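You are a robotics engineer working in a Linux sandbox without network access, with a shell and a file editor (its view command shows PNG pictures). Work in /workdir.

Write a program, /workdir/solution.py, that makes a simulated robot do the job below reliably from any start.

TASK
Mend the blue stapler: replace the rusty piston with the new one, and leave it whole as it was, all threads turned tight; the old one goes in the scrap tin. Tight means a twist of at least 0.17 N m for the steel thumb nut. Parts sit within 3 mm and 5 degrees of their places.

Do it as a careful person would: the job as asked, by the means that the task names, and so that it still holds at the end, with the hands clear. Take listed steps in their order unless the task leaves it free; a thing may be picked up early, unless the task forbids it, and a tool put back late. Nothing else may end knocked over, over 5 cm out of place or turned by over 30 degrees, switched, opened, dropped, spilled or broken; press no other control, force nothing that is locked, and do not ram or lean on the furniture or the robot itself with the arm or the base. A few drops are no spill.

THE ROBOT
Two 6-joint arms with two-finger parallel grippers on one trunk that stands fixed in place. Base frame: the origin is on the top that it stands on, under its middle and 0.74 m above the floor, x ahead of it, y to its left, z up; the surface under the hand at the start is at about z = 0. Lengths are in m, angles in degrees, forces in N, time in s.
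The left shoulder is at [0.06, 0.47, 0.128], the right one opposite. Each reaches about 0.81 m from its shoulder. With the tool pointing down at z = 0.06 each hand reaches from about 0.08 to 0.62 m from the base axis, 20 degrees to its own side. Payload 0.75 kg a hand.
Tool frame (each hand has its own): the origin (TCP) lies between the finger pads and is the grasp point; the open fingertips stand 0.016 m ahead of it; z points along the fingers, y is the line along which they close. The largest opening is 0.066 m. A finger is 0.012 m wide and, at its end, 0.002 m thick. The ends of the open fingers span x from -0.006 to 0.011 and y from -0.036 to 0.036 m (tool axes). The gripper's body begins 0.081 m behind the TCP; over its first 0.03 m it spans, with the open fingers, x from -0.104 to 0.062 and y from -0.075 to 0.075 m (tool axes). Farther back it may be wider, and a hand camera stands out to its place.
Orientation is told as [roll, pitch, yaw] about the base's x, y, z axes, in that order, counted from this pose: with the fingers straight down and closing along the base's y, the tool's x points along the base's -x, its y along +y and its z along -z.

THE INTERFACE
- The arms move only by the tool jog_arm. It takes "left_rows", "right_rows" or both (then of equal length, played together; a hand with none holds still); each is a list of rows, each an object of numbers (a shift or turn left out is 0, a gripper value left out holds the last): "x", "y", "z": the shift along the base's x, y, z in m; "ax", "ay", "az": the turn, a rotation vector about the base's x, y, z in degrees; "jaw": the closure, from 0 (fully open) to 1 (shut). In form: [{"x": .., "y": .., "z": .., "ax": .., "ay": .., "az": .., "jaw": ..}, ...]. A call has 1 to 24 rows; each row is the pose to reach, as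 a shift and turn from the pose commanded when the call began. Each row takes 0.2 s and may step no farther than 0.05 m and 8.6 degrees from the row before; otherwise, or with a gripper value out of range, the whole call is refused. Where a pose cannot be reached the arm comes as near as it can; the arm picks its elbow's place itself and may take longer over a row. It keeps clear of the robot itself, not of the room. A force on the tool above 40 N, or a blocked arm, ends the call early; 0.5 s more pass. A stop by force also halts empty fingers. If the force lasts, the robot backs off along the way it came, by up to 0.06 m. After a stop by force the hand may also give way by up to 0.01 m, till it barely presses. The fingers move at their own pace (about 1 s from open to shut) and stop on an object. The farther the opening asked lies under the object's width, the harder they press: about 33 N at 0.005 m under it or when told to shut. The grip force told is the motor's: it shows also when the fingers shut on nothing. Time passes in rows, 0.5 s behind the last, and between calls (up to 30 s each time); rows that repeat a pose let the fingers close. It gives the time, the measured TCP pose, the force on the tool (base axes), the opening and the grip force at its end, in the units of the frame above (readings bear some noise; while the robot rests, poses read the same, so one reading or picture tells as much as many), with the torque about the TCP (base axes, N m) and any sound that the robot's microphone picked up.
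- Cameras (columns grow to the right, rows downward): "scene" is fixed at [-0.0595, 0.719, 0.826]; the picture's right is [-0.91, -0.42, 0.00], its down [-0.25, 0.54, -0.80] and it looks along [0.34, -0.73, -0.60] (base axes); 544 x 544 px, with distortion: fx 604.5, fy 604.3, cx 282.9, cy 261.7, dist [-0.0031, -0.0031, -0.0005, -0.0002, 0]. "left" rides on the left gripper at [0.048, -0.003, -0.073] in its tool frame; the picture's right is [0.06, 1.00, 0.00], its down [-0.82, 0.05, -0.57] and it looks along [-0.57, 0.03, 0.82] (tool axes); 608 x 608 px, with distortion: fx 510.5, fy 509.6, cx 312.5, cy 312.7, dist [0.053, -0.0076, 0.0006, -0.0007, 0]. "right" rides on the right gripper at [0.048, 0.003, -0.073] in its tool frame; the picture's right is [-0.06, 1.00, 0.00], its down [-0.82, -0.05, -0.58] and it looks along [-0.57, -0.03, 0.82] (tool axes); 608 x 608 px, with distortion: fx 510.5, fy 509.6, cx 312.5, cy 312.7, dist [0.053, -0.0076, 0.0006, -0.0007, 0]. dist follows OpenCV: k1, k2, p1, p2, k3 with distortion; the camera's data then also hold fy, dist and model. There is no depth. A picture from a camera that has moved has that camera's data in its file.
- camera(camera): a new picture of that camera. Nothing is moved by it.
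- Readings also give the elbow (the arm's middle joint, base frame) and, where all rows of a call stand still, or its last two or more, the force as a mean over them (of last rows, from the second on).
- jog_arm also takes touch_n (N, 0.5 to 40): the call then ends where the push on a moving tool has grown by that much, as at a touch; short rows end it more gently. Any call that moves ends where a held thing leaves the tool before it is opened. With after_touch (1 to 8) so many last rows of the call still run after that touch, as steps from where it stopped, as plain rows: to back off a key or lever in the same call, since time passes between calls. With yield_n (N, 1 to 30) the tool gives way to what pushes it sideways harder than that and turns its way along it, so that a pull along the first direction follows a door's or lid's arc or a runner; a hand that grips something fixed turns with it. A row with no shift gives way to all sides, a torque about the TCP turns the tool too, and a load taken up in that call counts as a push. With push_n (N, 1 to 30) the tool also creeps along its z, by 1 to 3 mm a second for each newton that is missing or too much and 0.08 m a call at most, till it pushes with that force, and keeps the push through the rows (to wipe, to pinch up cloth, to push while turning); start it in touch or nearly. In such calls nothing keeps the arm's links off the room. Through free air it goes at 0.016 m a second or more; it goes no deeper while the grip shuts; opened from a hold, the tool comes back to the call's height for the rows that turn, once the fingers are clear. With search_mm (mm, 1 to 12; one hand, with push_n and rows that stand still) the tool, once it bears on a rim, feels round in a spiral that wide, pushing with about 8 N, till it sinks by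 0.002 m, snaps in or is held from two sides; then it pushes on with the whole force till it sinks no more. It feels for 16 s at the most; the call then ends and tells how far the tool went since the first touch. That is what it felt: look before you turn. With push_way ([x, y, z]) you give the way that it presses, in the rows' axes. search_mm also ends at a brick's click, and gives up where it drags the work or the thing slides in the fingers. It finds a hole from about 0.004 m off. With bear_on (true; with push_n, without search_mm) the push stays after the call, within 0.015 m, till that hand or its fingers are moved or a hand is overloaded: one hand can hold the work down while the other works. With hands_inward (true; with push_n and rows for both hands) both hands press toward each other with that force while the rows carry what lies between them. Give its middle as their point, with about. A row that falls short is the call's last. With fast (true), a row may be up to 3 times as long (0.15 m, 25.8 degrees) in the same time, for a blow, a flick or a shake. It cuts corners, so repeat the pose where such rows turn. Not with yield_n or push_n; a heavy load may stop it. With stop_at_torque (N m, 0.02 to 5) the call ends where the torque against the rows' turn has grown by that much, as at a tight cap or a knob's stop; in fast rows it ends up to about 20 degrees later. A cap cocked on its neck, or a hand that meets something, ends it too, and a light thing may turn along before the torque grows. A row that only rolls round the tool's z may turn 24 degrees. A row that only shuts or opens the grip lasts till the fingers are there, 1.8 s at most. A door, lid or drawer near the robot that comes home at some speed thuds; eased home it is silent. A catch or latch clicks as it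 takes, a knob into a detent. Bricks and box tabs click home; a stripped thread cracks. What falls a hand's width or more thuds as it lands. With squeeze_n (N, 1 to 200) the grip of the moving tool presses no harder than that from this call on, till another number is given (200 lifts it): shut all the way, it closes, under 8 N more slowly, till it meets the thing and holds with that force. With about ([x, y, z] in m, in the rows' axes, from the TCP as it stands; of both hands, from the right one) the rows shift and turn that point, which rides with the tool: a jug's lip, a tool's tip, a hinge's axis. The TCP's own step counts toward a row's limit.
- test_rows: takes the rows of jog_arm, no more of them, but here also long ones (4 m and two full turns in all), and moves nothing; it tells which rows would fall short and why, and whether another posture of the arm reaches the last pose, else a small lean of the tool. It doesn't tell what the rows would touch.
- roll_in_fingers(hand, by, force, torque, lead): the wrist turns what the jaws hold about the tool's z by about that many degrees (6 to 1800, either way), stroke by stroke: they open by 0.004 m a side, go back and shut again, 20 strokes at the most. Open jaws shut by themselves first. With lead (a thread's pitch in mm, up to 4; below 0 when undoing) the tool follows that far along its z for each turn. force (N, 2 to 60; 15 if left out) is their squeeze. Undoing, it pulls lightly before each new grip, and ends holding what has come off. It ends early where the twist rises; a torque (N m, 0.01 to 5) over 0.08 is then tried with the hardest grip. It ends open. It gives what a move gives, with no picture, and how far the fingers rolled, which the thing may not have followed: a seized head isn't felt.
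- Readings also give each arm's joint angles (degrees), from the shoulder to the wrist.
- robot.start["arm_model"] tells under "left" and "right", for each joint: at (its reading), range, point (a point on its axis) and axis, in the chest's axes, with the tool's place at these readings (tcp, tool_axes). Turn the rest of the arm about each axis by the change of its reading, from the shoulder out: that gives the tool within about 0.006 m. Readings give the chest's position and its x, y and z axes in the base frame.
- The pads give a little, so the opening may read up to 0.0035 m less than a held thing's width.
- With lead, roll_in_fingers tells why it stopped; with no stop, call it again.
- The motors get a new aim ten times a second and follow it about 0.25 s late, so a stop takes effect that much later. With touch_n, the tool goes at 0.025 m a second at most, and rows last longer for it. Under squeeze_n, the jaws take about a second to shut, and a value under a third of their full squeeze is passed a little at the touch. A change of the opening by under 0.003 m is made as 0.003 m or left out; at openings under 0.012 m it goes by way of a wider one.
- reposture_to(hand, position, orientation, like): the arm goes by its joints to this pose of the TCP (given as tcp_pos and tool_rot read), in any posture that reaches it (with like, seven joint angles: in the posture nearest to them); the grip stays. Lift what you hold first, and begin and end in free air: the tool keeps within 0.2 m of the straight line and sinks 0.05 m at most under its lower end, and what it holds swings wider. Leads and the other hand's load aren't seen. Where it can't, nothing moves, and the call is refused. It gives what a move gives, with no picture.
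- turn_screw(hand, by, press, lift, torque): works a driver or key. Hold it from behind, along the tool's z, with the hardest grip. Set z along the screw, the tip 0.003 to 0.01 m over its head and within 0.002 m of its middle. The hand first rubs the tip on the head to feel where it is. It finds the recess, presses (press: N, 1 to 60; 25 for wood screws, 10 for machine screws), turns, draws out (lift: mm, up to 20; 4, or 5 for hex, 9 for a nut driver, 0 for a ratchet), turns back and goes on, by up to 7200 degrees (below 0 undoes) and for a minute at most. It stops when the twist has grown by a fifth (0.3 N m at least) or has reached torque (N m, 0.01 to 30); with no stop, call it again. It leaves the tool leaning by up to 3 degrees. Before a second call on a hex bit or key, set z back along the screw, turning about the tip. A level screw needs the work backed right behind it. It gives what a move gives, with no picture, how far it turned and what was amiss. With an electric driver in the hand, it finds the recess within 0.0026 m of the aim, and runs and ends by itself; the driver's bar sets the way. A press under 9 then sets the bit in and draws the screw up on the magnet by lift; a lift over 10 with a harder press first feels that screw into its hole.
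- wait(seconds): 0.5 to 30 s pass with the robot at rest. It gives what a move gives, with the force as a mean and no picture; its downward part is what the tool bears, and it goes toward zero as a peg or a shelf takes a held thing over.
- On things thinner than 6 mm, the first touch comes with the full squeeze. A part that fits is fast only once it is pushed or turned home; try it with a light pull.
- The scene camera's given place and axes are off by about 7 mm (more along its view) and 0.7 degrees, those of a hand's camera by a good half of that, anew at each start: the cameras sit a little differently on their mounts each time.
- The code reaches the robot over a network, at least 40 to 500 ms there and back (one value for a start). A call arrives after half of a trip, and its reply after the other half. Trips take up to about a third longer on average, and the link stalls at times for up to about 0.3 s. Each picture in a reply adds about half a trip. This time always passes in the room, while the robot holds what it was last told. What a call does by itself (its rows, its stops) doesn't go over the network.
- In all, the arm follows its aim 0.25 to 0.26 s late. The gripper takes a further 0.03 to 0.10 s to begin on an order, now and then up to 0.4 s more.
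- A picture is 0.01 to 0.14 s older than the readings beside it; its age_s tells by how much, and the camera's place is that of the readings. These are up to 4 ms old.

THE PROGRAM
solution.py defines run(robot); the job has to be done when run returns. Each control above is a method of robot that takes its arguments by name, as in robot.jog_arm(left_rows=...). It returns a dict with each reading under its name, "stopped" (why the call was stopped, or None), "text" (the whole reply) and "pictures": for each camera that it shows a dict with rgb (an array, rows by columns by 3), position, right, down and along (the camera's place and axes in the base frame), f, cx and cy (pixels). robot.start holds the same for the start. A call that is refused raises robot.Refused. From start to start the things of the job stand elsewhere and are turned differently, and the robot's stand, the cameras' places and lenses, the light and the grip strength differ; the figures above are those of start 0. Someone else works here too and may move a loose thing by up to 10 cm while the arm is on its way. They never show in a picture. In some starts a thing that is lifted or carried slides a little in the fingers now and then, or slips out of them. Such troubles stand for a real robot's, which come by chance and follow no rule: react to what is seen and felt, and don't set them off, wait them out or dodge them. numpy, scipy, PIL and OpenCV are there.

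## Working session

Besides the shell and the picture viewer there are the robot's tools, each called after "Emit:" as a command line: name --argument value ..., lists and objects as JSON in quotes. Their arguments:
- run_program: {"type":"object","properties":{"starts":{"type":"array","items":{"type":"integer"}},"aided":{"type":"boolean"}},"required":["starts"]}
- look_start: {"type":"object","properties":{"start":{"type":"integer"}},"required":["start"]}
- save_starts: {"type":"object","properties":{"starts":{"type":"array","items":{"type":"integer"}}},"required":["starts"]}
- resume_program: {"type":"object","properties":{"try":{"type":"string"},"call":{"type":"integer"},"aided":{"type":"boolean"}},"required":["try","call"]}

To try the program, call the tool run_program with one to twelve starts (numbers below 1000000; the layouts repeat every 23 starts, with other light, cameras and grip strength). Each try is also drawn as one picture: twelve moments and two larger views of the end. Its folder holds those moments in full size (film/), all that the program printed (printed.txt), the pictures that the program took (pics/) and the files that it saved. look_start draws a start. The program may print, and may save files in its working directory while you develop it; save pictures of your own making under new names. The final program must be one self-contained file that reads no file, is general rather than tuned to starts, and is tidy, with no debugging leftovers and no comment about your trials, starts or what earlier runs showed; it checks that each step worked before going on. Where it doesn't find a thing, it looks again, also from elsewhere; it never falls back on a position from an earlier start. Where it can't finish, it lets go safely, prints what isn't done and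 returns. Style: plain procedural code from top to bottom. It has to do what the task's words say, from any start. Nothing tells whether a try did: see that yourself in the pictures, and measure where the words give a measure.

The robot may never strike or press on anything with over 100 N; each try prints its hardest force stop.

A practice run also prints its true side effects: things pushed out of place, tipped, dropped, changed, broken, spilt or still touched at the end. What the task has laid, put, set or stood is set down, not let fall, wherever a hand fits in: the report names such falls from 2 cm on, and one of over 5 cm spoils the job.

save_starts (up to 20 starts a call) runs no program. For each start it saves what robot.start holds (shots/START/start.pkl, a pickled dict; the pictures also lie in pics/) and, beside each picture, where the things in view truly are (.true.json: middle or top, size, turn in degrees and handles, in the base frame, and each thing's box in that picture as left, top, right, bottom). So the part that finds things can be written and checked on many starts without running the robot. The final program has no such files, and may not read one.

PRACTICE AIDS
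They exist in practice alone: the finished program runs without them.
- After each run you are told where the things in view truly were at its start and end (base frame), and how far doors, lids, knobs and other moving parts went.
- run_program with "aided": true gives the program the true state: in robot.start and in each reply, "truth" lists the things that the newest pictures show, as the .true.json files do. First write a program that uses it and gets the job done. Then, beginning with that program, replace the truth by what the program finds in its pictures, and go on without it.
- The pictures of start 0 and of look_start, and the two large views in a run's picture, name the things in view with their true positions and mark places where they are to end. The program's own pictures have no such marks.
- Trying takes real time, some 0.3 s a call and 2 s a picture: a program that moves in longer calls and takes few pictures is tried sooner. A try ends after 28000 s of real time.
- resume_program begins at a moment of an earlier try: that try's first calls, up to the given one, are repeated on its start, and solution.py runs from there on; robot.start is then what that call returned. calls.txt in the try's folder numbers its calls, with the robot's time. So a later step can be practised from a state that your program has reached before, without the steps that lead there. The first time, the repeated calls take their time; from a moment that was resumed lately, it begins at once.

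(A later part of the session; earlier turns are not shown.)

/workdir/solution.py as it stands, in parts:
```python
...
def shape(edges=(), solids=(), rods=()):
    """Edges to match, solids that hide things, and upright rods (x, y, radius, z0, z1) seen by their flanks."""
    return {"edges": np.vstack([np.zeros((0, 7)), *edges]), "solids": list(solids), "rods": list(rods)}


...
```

Emit:
run_program --starts '[312,313,314,315,316,317,318,319,320,321,322]'

```text
start 312: the program ran to its end; ended at 928 s after 644 calls; force stops 0; side effects: none; picture: runs/045_start312/film.png
truly, at the start (base frame, m): new piston middle [0.41, -0.289, 0.062], turned -90.0 degrees; stapler head cover middle [0.37, -0.03, 0.169], turned -90.0 degrees; steel thumb nut middle [0.37, 0.004, 0.188], turned -90.0 degrees; steel thumb nut middle [0.37, -0.064, 0.188], turned -90.0 degrees; scrap tin top [0.275, -0.315, 0.016], turned -90.0 degrees; clamped air stapler middle [0.37, -0.099, 0.103], turned -90.0 degrees; scrap tin middle [0.275, -0.315, 0.025], turned -90.0 degrees; service board middle [0.35, -0.08, 0.031], turned -90.0 degrees; seat foam middle [0.53, 0.6, 0.032]; bare seat pad middle [0.53, 0.6, 0.008], turned -94.0 degrees
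truly, at the end (base frame, m): stapler head cover middle [0.372, -0.029, 0.169], turned -90.0 degrees; steel thumb nut middle [0.371, 0.005, 0.188], turned -66.0 degrees; steel thumb nut middle [0.371, -0.063, 0.188], turned 33.0 degrees; rusty piston middle [0.273, -0.307, 0.034], turned 60.0 degrees; scrap tin top [0.275, -0.315, 0.016], turned -90.0 degrees; clamped air stapler middle [0.371, -0.098, 0.103], turned -90.0 degrees; scrap tin middle [0.275, -0.315, 0.025], turned -90.0 degrees; service board middle [0.35, -0.08, 0.031], turned -90.0 degrees; seat foam middle [0.53, 0.6, 0.032]; bare seat pad middle [0.53, 0.6, 0.008], turned -94.0 degrees
Mishap: the fingers missed the far nut.
The stapler is mended.

start 313: the program ran to its end; ended at 915 s after 567 calls; force stops 0; side effects: none; picture: runs/045_start313/film.png
truly, at the start (base frame, m): new piston middle [0.36, -0.289, 0.062], turned -90.0 degrees; stapler head cover middle [0.32, -0.03, 0.169], turned -90.0 degrees; steel thumb nut middle [0.32, 0.004, 0.188], turned -90.0 degrees; steel thumb nut middle [0.32, -0.064, 0.188], turned -90.0 degrees; scrap tin top [0.225, -0.315, 0.016], turned -90.0 degrees; clamped air stapler middle [0.32, -0.099, 0.103], turned -90.0 degrees; scrap tin middle [0.225, -0.315, 0.025], turned -90.0 degrees; seat foam middle [0.48, 0.6, 0.032]; service board middle [0.3, -0.08, 0.031], turned -90.0 degrees; bare seat pad middle [0.48, 0.6, 0.008], turned -94.0 degrees
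truly, at the end (base frame, m): stapler head cover middle [0.32, -0.03, 0.169], turned -90.0 degrees; steel thumb nut middle [0.319, 0.003, 0.188], turned 49.0 degrees; steel thumb nut middle [0.319, -0.065, 0.188], turned 43.0 degrees; rusty piston middle [0.224, -0.305, 0.034], turned 58.0 degrees; scrap tin top [0.225, -0.315, 0.016], turned -90.0 degrees; clamped air stapler middle [0.319, -0.1, 0.103], turned -90.0 degrees; scrap tin middle [0.225, -0.315, 0.025], turned -90.0 degrees; seat foam middle [0.48, 0.6, 0.032]; service board middle [0.3, -0.08, 0.031], turned -90.0 degrees; bare seat pad middle [0.48, 0.6, 0.008], turned -94.0 degrees
Mishap: the far nut climbed up its stud.
The stapler is mended.

start 314: the program ran to its end; ended at 858 s after 573 calls; force stops 0; side effects: none; picture: runs/045_start314/film.png
truly, at the start (base frame, m): new piston middle [0.36, -0.289, 0.062], turned -90.0 degrees; stapler head cover middle [0.32, -0.03, 0.169], turned -90.0 degrees; steel thumb nut middle [0.32, 0.004, 0.188], turned -90.0 degrees; steel thumb nut middle [0.32, -0.064, 0.188], turned -90.0 degrees; scrap tin top [0.225, -0.315, 0.016], turned -90.0 degrees; clamped air stapler middle [0.32, -0.099, 0.103], turned -90.0 degrees; scrap tin middle [0.225, -0.315, 0.025], turned -90.0 degrees; service board middle [0.3, -0.08, 0.031], turned -90.0 degrees; seat foam middle [0.48, 0.6, 0.032]; bare seat pad middle [0.48, 0.6, 0.008], turned -94.0 degrees; stapler leaflet middle [0.603, -0.077, 0.133], turned -94.0 degrees
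truly, at the end (base frame, m): stapler head cover middle [0.32, -0.03, 0.169], turned -90.0 degrees; steel thumb nut middle [0.319, 0.003, 0.188], turned 47.0 degrees; steel thumb nut middle [0.319, -0.065, 0.188], turned 43.0 degrees; rusty piston middle [0.226, -0.305, 0.034], turned 123.0 degrees; scrap tin top [0.225, -0.315, 0.016], turned -90.0 degrees; clamped air stapler middle [0.319, -0.1, 0.103], turned -90.0 degrees; scrap tin middle [0.225, -0.315, 0.025], turned -90.0 degrees; service board middle [0.3, -0.08, 0.031], turned -90.0 degrees; seat foam middle [0.48, 0.6, 0.032]; bare seat pad middle [0.48, 0.6, 0.008], turned -94.0 degrees; stapler leaflet middle [0.603, -0.077, 0.133], turned -94.0 degrees
The stapler is mended.

start 315: the program ran to its end; ended at 881 s after 569 calls; force stops 0; side effects: none; picture: runs/045_start315/film.png
truly, at the start (base frame, m): new piston middle [0.36, -0.289, 0.062], turned -90.0 degrees; stapler head cover middle [0.32, -0.03, 0.169], turned -90.0 degrees; steel thumb nut middle [0.32, 0.004, 0.188], turned -90.0 degrees; steel thumb nut middle [0.32, -0.064, 0.188], turned -90.0 degrees; scrap tin top [0.225, -0.315, 0.016], turned -90.0 degrees; clamped air stapler middle [0.32, -0.099, 0.103], turned -90.0 degrees; scrap tin middle [0.225, -0.315, 0.025], turned -90.0 degrees; service board middle [0.3, -0.08, 0.031], turned -90.0 degrees; seat foam middle [0.48, 0.6, 0.032]; bare seat pad middle [0.48, 0.6, 0.008], turned -94.0 degrees; stapler leaflet middle [0.568, -0.08, 0.133], turned -91.0 degrees
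truly, at the end (base frame, m): stapler head cover middle [0.321, -0.029, 0.169], turned -90.0 degrees; steel thumb nut middle [0.32, 0.004, 0.188], turned 46.0 degrees; steel thumb nut middle [0.32, -0.064, 0.188], turned 27.0 degrees; rusty piston middle [0.225, -0.304, 0.034], turned 66.0 degrees; scrap tin top [0.225, -0.315, 0.016], turned -90.0 degrees; clamped air stapler middle [0.32, -0.099, 0.103], turned -90.0 degrees; scrap tin middle [0.225, -0.315, 0.025], turned -90.0 degrees; seat foam middle [0.48, 0.6, 0.032]; service board middle [0.3, -0.08, 0.031], turned -90.0 degrees; bare seat pad middle [0.48, 0.6, 0.008], turned -94.0 degrees; stapler leaflet middle [0.568, -0.08, 0.133], turned -91.0 degrees
The stapler is mended.

start 316: the program ran to its end; ended at 1018 s after 622 calls; force stops 0; side effects: none; picture: runs/045_start316/film.png
truly, at the start (base frame, m): new piston middle [0.41, -0.289, 0.062], turned -90.0 degrees; stapler head cover middle [0.37, -0.03, 0.169], turned -90.0 degrees; steel thumb nut middle [0.37, 0.004, 0.188], turned -90.0 degrees; steel thumb nut middle [0.37, -0.064, 0.188], turned -90.0 degrees; scrap tin top [0.275, -0.315, 0.016], turned -90.0 degrees; scrap tin middle [0.275, -0.315, 0.025], turned -90.0 degrees; clamped air stapler middle [0.37, -0.099, 0.103], turned -90.0 degrees; seat foam middle [0.53, 0.6, 0.032]; service board middle [0.35, -0.08, 0.031], turned -90.0 degrees; bare seat pad middle [0.53, 0.6, 0.008], turned -94.0 degrees
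truly, at the end (base frame, m): stapler head cover middle [0.369, -0.031, 0.169], turned -90.0 degrees; steel thumb nut middle [0.368, 0.002, 0.188], turned 45.0 degrees; steel thumb nut middle [0.368, -0.066, 0.188], turned 29.0 degrees; rusty piston middle [0.275, -0.306, 0.034], turned 132.0 degrees; scrap tin top [0.275, -0.316, 0.016], turned -90.0 degrees; scrap tin middle [0.275, -0.316, 0.025], turned -90.0 degrees; clamped air stapler middle [0.369, -0.101, 0.103], turned -90.0 degrees; seat foam middle [0.53, 0.6, 0.032]; service board middle [0.35, -0.08, 0.031], turned -90.0 degrees; bare seat pad middle [0.53, 0.6, 0.008], turned -94.0 degrees
The stapler is mended.

start 317: the program ran to its end; ended at 1167 s after 664 calls; force stops 0; side effects: none; picture: runs/045_start317/film.png
truly, at the start (base frame, m): new piston middle [0.36, -0.289, 0.062], turned -90.0 degrees; stapler head cover middle [0.32, -0.03, 0.169], turned -90.0 degrees; steel thumb nut middle [0.32, 0.004, 0.188], turned -90.0 degrees; steel thumb nut middle [0.32, -0.064, 0.188], turned -90.0 degrees; scrap tin top [0.225, -0.315, 0.016], turned -90.0 degrees; scrap tin middle [0.225, -0.315, 0.025], turned -90.0 degrees; clamped air stapler middle [0.32, -0.099, 0.103], turned -90.0 degrees; seat foam middle [0.48, 0.6, 0.032]; service board middle [0.3, -0.08, 0.031], turned -90.0 degrees; bare seat pad middle [0.48, 0.6, 0.008], turned -94.0 degrees; staple strip middle [0.565, -0.349, 0.009], turned -96.0 degrees; staple strip middle [0.522, -0.46, 0.005], turned -84.0 degrees; staple box middle [0.562, -0.374, 0.014], turned -98.0 degrees; staple strip middle [0.566, -0.375, 0.009], turned -99.0 degrees
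truly, at the end (base frame, m): stapler head cover middle [0.321, -0.029, 0.169], turned -90.0 degrees; steel thumb nut middle [0.321, 0.005, 0.188], turned 73.0 degrees; steel thumb nut middle [0.32, -0.063, 0.188], turned 48.0 degrees; rusty piston middle [0.225, -0.304, 0.034], turned 127.0 degrees; scrap tin top [0.225, -0.315, 0.016], turned -90.0 degrees; scrap tin middle [0.225, -0.315, 0.025], turned -90.0 degrees; clamped air stapler middle [0.32, -0.098, 0.103], turned -91.0 degrees; seat foam middle [0.48, 0.6, 0.032]; service board middle [0.3, -0.08, 0.031], turned -90.0 degrees; bare seat pad middle [0.48, 0.6, 0.008], turned -94.0 degrees; staple strip middle [0.565, -0.349, 0.009], turned -96.0 degrees; staple strip middle [0.522, -0.46, 0.005], turned -84.0 degrees
Mishap: the far nut climbed up its stud.
Mishap: the far nut could not be set down properly.
The stapler is mended.

start 318: the program ran to its end; ended at 892 s after 592 calls; force stops 0; side effects: none; picture: runs/045_start318/film.png
truly, at the start (base frame, m): new piston middle [0.36, -0.289, 0.062], turned -90.0 degrees; stapler head cover middle [0.32, -0.03, 0.169], turned -90.0 degrees; steel thumb nut middle [0.32, 0.004, 0.188], turned -90.0 degrees; steel thumb nut middle [0.32, -0.064, 0.188], turned -90.0 degrees; scrap tin top [0.225, -0.315, 0.016], turned -90.0 degrees; scrap tin middle [0.225, -0.315, 0.025], turned -90.0 degrees; clamped air stapler middle [0.32, -0.099, 0.103], turned -90.0 degrees; seat foam middle [0.48, 0.6, 0.032]; bare seat pad middle [0.48, 0.6, 0.008], turned -94.0 degrees; service board middle [0.3, -0.08, 0.031], turned -90.0 degrees; staple strip middle [0.537, -0.362, 0.009], turned -91.0 degrees; staple strip middle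 [0.539, -0.388, 0.009], turned -94.0 degrees; staple box middle [0.535, -0.388, 0.014], turned -93.0 degrees; staple strip middle [0.542, -0.414, 0.009], turned -90.0 degrees; stapler leaflet middle [0.618, -0.106, 0.133], turned -85.0 degrees; staple strip middle [0.528, -0.461, 0.005], turned -86.0 degrees
truly, at the end (base frame, m): stapler head cover middle [0.321, -0.031, 0.169], turned -89.0 degrees; steel thumb nut middle [0.32, 0.004, 0.188], turned 50.0 degrees; steel thumb nut middle [0.32, -0.064, 0.188], turned 48.0 degrees; rusty piston middle [0.227, -0.299, 0.034], turned 56.0 degrees; scrap tin top [0.225, -0.315, 0.016], turned -90.0 degrees; scrap tin middle [0.225, -0.315, 0.025], turned -90.0 degrees; clamped air stapler middle [0.32, -0.099, 0.103], turned -90.0 degrees; seat foam middle [0.48, 0.6, 0.032]; bare seat pad middle [0.48, 0.6, 0.008], turned -94.0 degrees; service board middle [0.3, -0.08, 0.031], turned -90.0 degrees; staple strip middle [0.537, -0.362, 0.009], turned -91.0 degrees; staple strip middle [0.539, -0.388, 0.009], turned -94.0 degrees; staple box middle [0.535, -0.388, 0.014], turned -93.0 degrees; staple strip middle [0.542, -0.414, 0.009], turned -90.0 degrees; staple strip middle [0.528, -0.461, 0.005], turned -86.0 degrees
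Mishap: the near nut climbed up its stud.
The stapler is mended.

start 319: the program ran to its end; ended at 1069 s after 630 calls; force stops 0; side effects: none; picture: runs/045_start319/film.png
truly, at the start (base frame, m): new piston middle [0.36, -0.289, 0.062], turned -90.0 degrees; stapler head cover middle [0.32, -0.03, 0.169], turned -90.0 degrees; steel thumb nut middle [0.32, 0.004, 0.188], turned -90.0 degrees; steel thumb nut middle [0.32, -0.064, 0.188], turned -90.0 degrees; scrap tin top [0.225, -0.315, 0.016], turned -90.0 degrees; scrap tin middle [0.225, -0.315, 0.025], turned -90.0 degrees; clamped air stapler middle [0.32, -0.099, 0.103], turned -90.0 degrees; seat foam middle [0.48, 0.6, 0.032]; service board middle [0.3, -0.08, 0.031], turned -90.0 degrees; bare seat pad middle [0.48, 0.6, 0.008], turned -94.0 degrees; staple strip middle [0.507, -0.457, 0.005], turned -98.0 degrees; stapler leaflet middle [0.573, -0.11, 0.133], turned -90.0 degrees
truly, at the end (base frame, m): stapler head cover middle [0.32, -0.03, 0.169], turned -90.0 degrees; steel thumb nut middle [0.319, 0.004, 0.188], turned -116.0 degrees; steel thumb nut middle [0.32, -0.064, 0.188], turned -171.0 degrees; rusty piston middle [0.226, -0.304, 0.034], turned 118.0 degrees; scrap tin top [0.225, -0.315, 0.016], turned -90.0 degrees; scrap tin middle [0.225, -0.315, 0.025], turned -90.0 degrees; clamped air stapler middle [0.32, -0.099, 0.103], turned -90.0 degrees; seat foam middle [0.48, 0.6, 0.032]; bare seat pad middle [0.48, 0.6, 0.008], turned -94.0 degrees; service board middle [0.3, -0.08, 0.031], turned -90.0 degrees; staple strip middle [0.507, -0.457, 0.005], turned -98.0 degrees; stapler leaflet middle [0.573, -0.11, 0.133], turned -90.0 degrees
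Mishap: the fingers missed the far nut.
Mishap: the far nut climbed up its stud.
Mishap: the far nut could not be set down properly.
The stapler is mended.

start 320: the program ran to its end; ended at 940 s after 586 calls; force stops 0; side effects: none; picture: runs/045_start320/film.png
truly, at the start (base frame, m): new piston middle [0.36, -0.289, 0.062], turned -90.0 degrees; stapler head cover middle [0.32, -0.03, 0.169], turned -90.0 degrees; steel thumb nut middle [0.32, 0.004, 0.188], turned -90.0 degrees; steel thumb nut middle [0.32, -0.064, 0.188], turned -90.0 degrees; scrap tin top [0.225, -0.315, 0.016], turned -90.0 degrees; scrap tin middle [0.225, -0.315, 0.025], turned -90.0 degrees; clamped air stapler middle [0.32, -0.099, 0.103], turned -90.0 degrees; seat foam middle [0.48, 0.6, 0.032]; service board middle [0.3, -0.08, 0.031], turned -90.0 degrees; bare seat pad middle [0.48, 0.6, 0.008], turned -94.0 degrees; staple strip middle [0.568, -0.35, 0.009], turned -85.0 degrees; staple box middle [0.569, -0.376, 0.014], turned -87.0 degrees; staple strip middle [0.573, -0.375, 0.009], turned -88.0 degrees; staple strip middle [0.579, -0.401, 0.009], turned -84.0 degrees
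truly, at the end (base frame, m): stapler head cover middle [0.32, -0.03, 0.169], turned -90.0 degrees; steel thumb nut middle [0.32, 0.004, 0.188], turned 179.0 degrees; steel thumb nut middle [0.32, -0.064, 0.188], turned 43.0 degrees; rusty piston middle [0.226, -0.305, 0.034], turned 109.0 degrees; scrap tin top [0.225, -0.315, 0.016], turned -90.0 degrees; scrap tin middle [0.225, -0.315, 0.025], turned -90.0 degrees; clamped air stapler middle [0.32, -0.099, 0.103], turned -90.0 degrees; seat foam middle [0.48, 0.6, 0.032]; service board middle [0.3, -0.08, 0.031], turned -90.0 degrees; bare seat pad middle [0.48, 0.6, 0.008], turned -94.0 degrees; staple strip middle [0.568, -0.35, 0.009], turned -85.0 degrees; staple box middle [0.569, -0.376, 0.014], turned -87.0 degrees; staple strip middle [0.573, -0.375, 0.009], turned -88.0 degrees; stapler leaflet middle [0.608, -0.086, 0.133], turned -92.0 degrees
Mishap: the far nut climbed up its stud.
The stapler is mended.

start 321: the program ran to its end; ended at 934 s after 641 calls; force stops 1, the hardest at 40 N; side effects: none; picture: runs/045_start321/film.png
truly, at the start (base frame, m): new piston middle [0.36, -0.289, 0.062], turned -90.0 degrees; stapler head cover middle [0.32, -0.03, 0.169], turned -90.0 degrees; steel thumb nut middle [0.32, 0.004, 0.188], turned -90.0 degrees; steel thumb nut middle [0.32, -0.064, 0.188], turned -90.0 degrees; scrap tin top [0.225, -0.315, 0.016], turned -90.0 degrees; scrap tin middle [0.225, -0.315, 0.025], turned -90.0 degrees; clamped air stapler middle [0.32, -0.099, 0.103], turned -90.0 degrees; seat foam middle [0.48, 0.6, 0.032]; service board middle [0.3, -0.08, 0.031], turned -90.0 degrees; bare seat pad middle [0.48, 0.6, 0.008], turned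 -94.0 degrees; staple strip middle [0.558, -0.347, 0.009], turned -87.0 degrees; stapler leaflet middle [0.568, -0.094, 0.133], turned -91.0 degrees; staple box middle [0.559, -0.373, 0.014], turned -89.0 degrees; staple strip middle [0.563, -0.373, 0.009], turned -90.0 degrees
truly, at the end (base frame, m): stapler head cover middle [0.321, -0.028, 0.169], turned -90.0 degrees; steel thumb nut middle [0.32, 0.005, 0.188], turned 41.0 degrees; steel thumb nut middle [0.32, -0.063, 0.188], turned -176.0 degrees; rusty piston middle [0.224, -0.304, 0.034], turned 64.0 degrees; scrap tin top [0.225, -0.315, 0.016], turned -90.0 degrees; scrap tin middle [0.225, -0.315, 0.025], turned -90.0 degrees; clamped air stapler middle [0.319, -0.098, 0.103], turned -90.0 degrees; seat foam middle [0.48, 0.6, 0.032]; bare seat pad middle [0.48, 0.6, 0.008], turned -94.0 degrees; service board middle [0.3, -0.08, 0.031], turned -90.0 degrees; staple strip middle [0.558, -0.347, 0.009], turned -87.0 degrees; stapler leaflet middle [0.568, -0.094, 0.133], turned -91.0 degrees
Mishap: the arm fell short of its aim.
The stapler is mended.

start 322: the program ran to its end; ended at 832 s after 570 calls; force stops 0; side effects: none; picture: runs/045_start322/film.png
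truly, at the start (base frame, m): new piston middle [0.36, -0.289, 0.062], turned -90.0 degrees; stapler head cover middle [0.32, -0.03, 0.169], turned -90.0 degrees; steel thumb nut middle [0.32, 0.004, 0.188], turned -90.0 degrees; steel thumb nut middle [0.32, -0.064, 0.188], turned -90.0 degrees; scrap tin top [0.225, -0.315, 0.016], turned -90.0 degrees; clamped air stapler middle [0.32, -0.099, 0.103], turned -90.0 degrees; scrap tin middle [0.225, -0.315, 0.025], turned -90.0 degrees; service board middle [0.3, -0.08, 0.031], turned -90.0 degrees; seat foam middle [0.48, 0.6, 0.032]; bare seat pad middle [0.48, 0.6, 0.008], turned -94.0 degrees; stapler leaflet middle [0.581, -0.11, 0.133], turned -95.0 degrees; pliers middle [0.571, 0.305, 0.008], turned -2.0 degrees
truly, at the end (base frame, m): stapler head cover middle [0.32, -0.029, 0.169], turned -90.0 degrees; steel thumb nut middle [0.319, 0.004, 0.188], turned 40.0 degrees; steel thumb nut middle [0.319, -0.064, 0.188], turned 46.0 degrees; rusty piston middle [0.225, -0.304, 0.034], turned 123.0 degrees; scrap tin top [0.225, -0.315, 0.016], turned -90.0 degrees; clamped air stapler middle [0.32, -0.099, 0.103], turned -90.0 degrees; scrap tin middle [0.225, -0.315, 0.025], turned -90.0 degrees; seat foam middle [0.48, 0.6, 0.032]; service board middle [0.3, -0.08, 0.031], turned -90.0 degrees; bare seat pad middle [0.48, 0.6, 0.008], turned -94.0 degrees; stapler leaflet middle [0.581, -0.11, 0.133], turned -95.0 degrees; pliers middle [0.571, 0.305, 0.008], turned -2.0 degrees
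Mishap: the near nut climbed up its stud.
The stapler is mended.
```

```bash
cd /workdir; cmp solution.py runs/045_start322/solution.py && cmp solution.py runs/041_start300/solution.py && echo same; ls runs/045_start321/film | tail -4; ls runs/045_start321/pics | tail -3
python3 - <<'EOF'
import cv2,glob,numpy as np
tiles=[]
for s in range(313,323):
    d='runs/045_start%d'%s
    f=sorted(p for p in glob.glob(d+'/film/*') if 'scene' in p or True)
    sc=[p for p in f if cv2.imread(p) is not None and cv2.imread(p).shape[0]==544]
    im=cv2.imread(sc[-1])[150:480,110:440]
    im=cv2.resize(im,(300,300)); cv2.putText(im,str(s),(5,22),0,0.8,(0,255,255),2); tiles.append(im)
cv2.imwrite('tmp/ends.png',np.vstack([np.hstack(tiles[:5]),np.hstack(tiles[5:])]))
EOF
cat runs/04[15]_*/printed.txt | sort | uniq -c; for d in runs/04[15]_*; do grep -c Mishap $d/printed.txt; done | tr '\n' ' '; echo; grep -n reposture runs/045_start321/calls.txt
```

```text
same
08_607s.png
09_718s.png
10_839s.png
11_934s.png
682_right.png
693_right.json
693_right.png
      2 Mishap: the arm fell short of its aim.
      7 Mishap: the far nut climbed up its stud.
      2 Mishap: the far nut could not be set down properly.
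      1 Mishap: the far nut did not come down tight.
      1 Mishap: the far nut is not where it was.
      1 Mishap: the far nut slipped out of the fingers.
      2 Mishap: the fingers missed the far nut.
      2 Mishap: the near nut climbed up its stud.
      1 Mishap: the near nut is not where it was.
      1 Mishap: the near nut slipped out of the fingers.
      1 Mishap: the valve is not where it was.
     23 The stapler is mended.
0 1 2 2 1 0 1 0 1 1 1 0 1 1 0 0 0 2 1 3 1 1 1 
1:1 1.6 s reposture_to
470:470 687.0 s reposture_to
482:482 702.5 s reposture_to
509:509 740.6 s reposture_to
624:624 915.2 s reposture_toTraceback (most recent call last):
  File "<stdin>", line 7, in <module>
IndexError: list index out of range
```

View /workdir/tmp/ends.png

```text
The path /workdir/tmp/ends.png does not exist. Please provide a valid path.
```

```bash
cd /workdir; python3 - <<'EOF'
import cv2,glob,numpy as np
tiles=[]
for s in range(313,323):
    im=cv2.imread(sorted(glob.glob('runs/045_start%d/film/*.png'%s))[-1]); h,w=im.shape[:2]
    im=cv2.resize(im[int(.25*h):int(.9*h),int(.18*w):int(.83*w)],(320,320)); cv2.putText(im,str(s),(5,24),0,0.8,(0,255,255),2); tiles.append(im)
cv2.imwrite('tmp/ends.png',np.vstack([np.hstack(tiles[:5]),np.hstack(tiles[5:])]))
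EOF
grep -c . runs/045_start321/calls.txt; sed -n '464,472p' runs/045_start321/calls.txt | tr '\n' ';'
```

```text
641
464 675.4 s jog_arm;465 680.8 s jog_arm;466 681.9 s jog_arm;467 684.5 s jog_arm;468 685.7 s wait;469 685.8 s camera;470 687.0 s reposture_to;471 688.0 s jog_arm;472 689.0 s jog_arm;
```

View /workdir/tmp/ends.png

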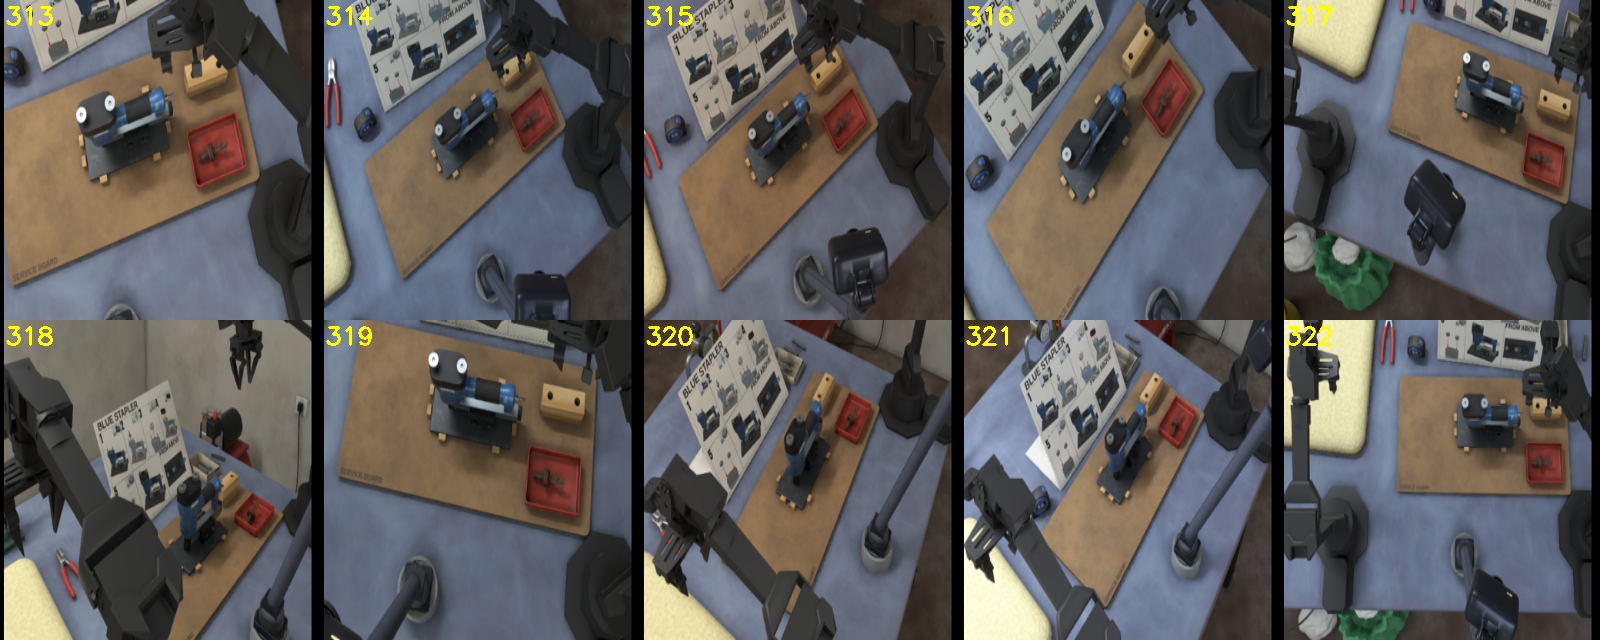

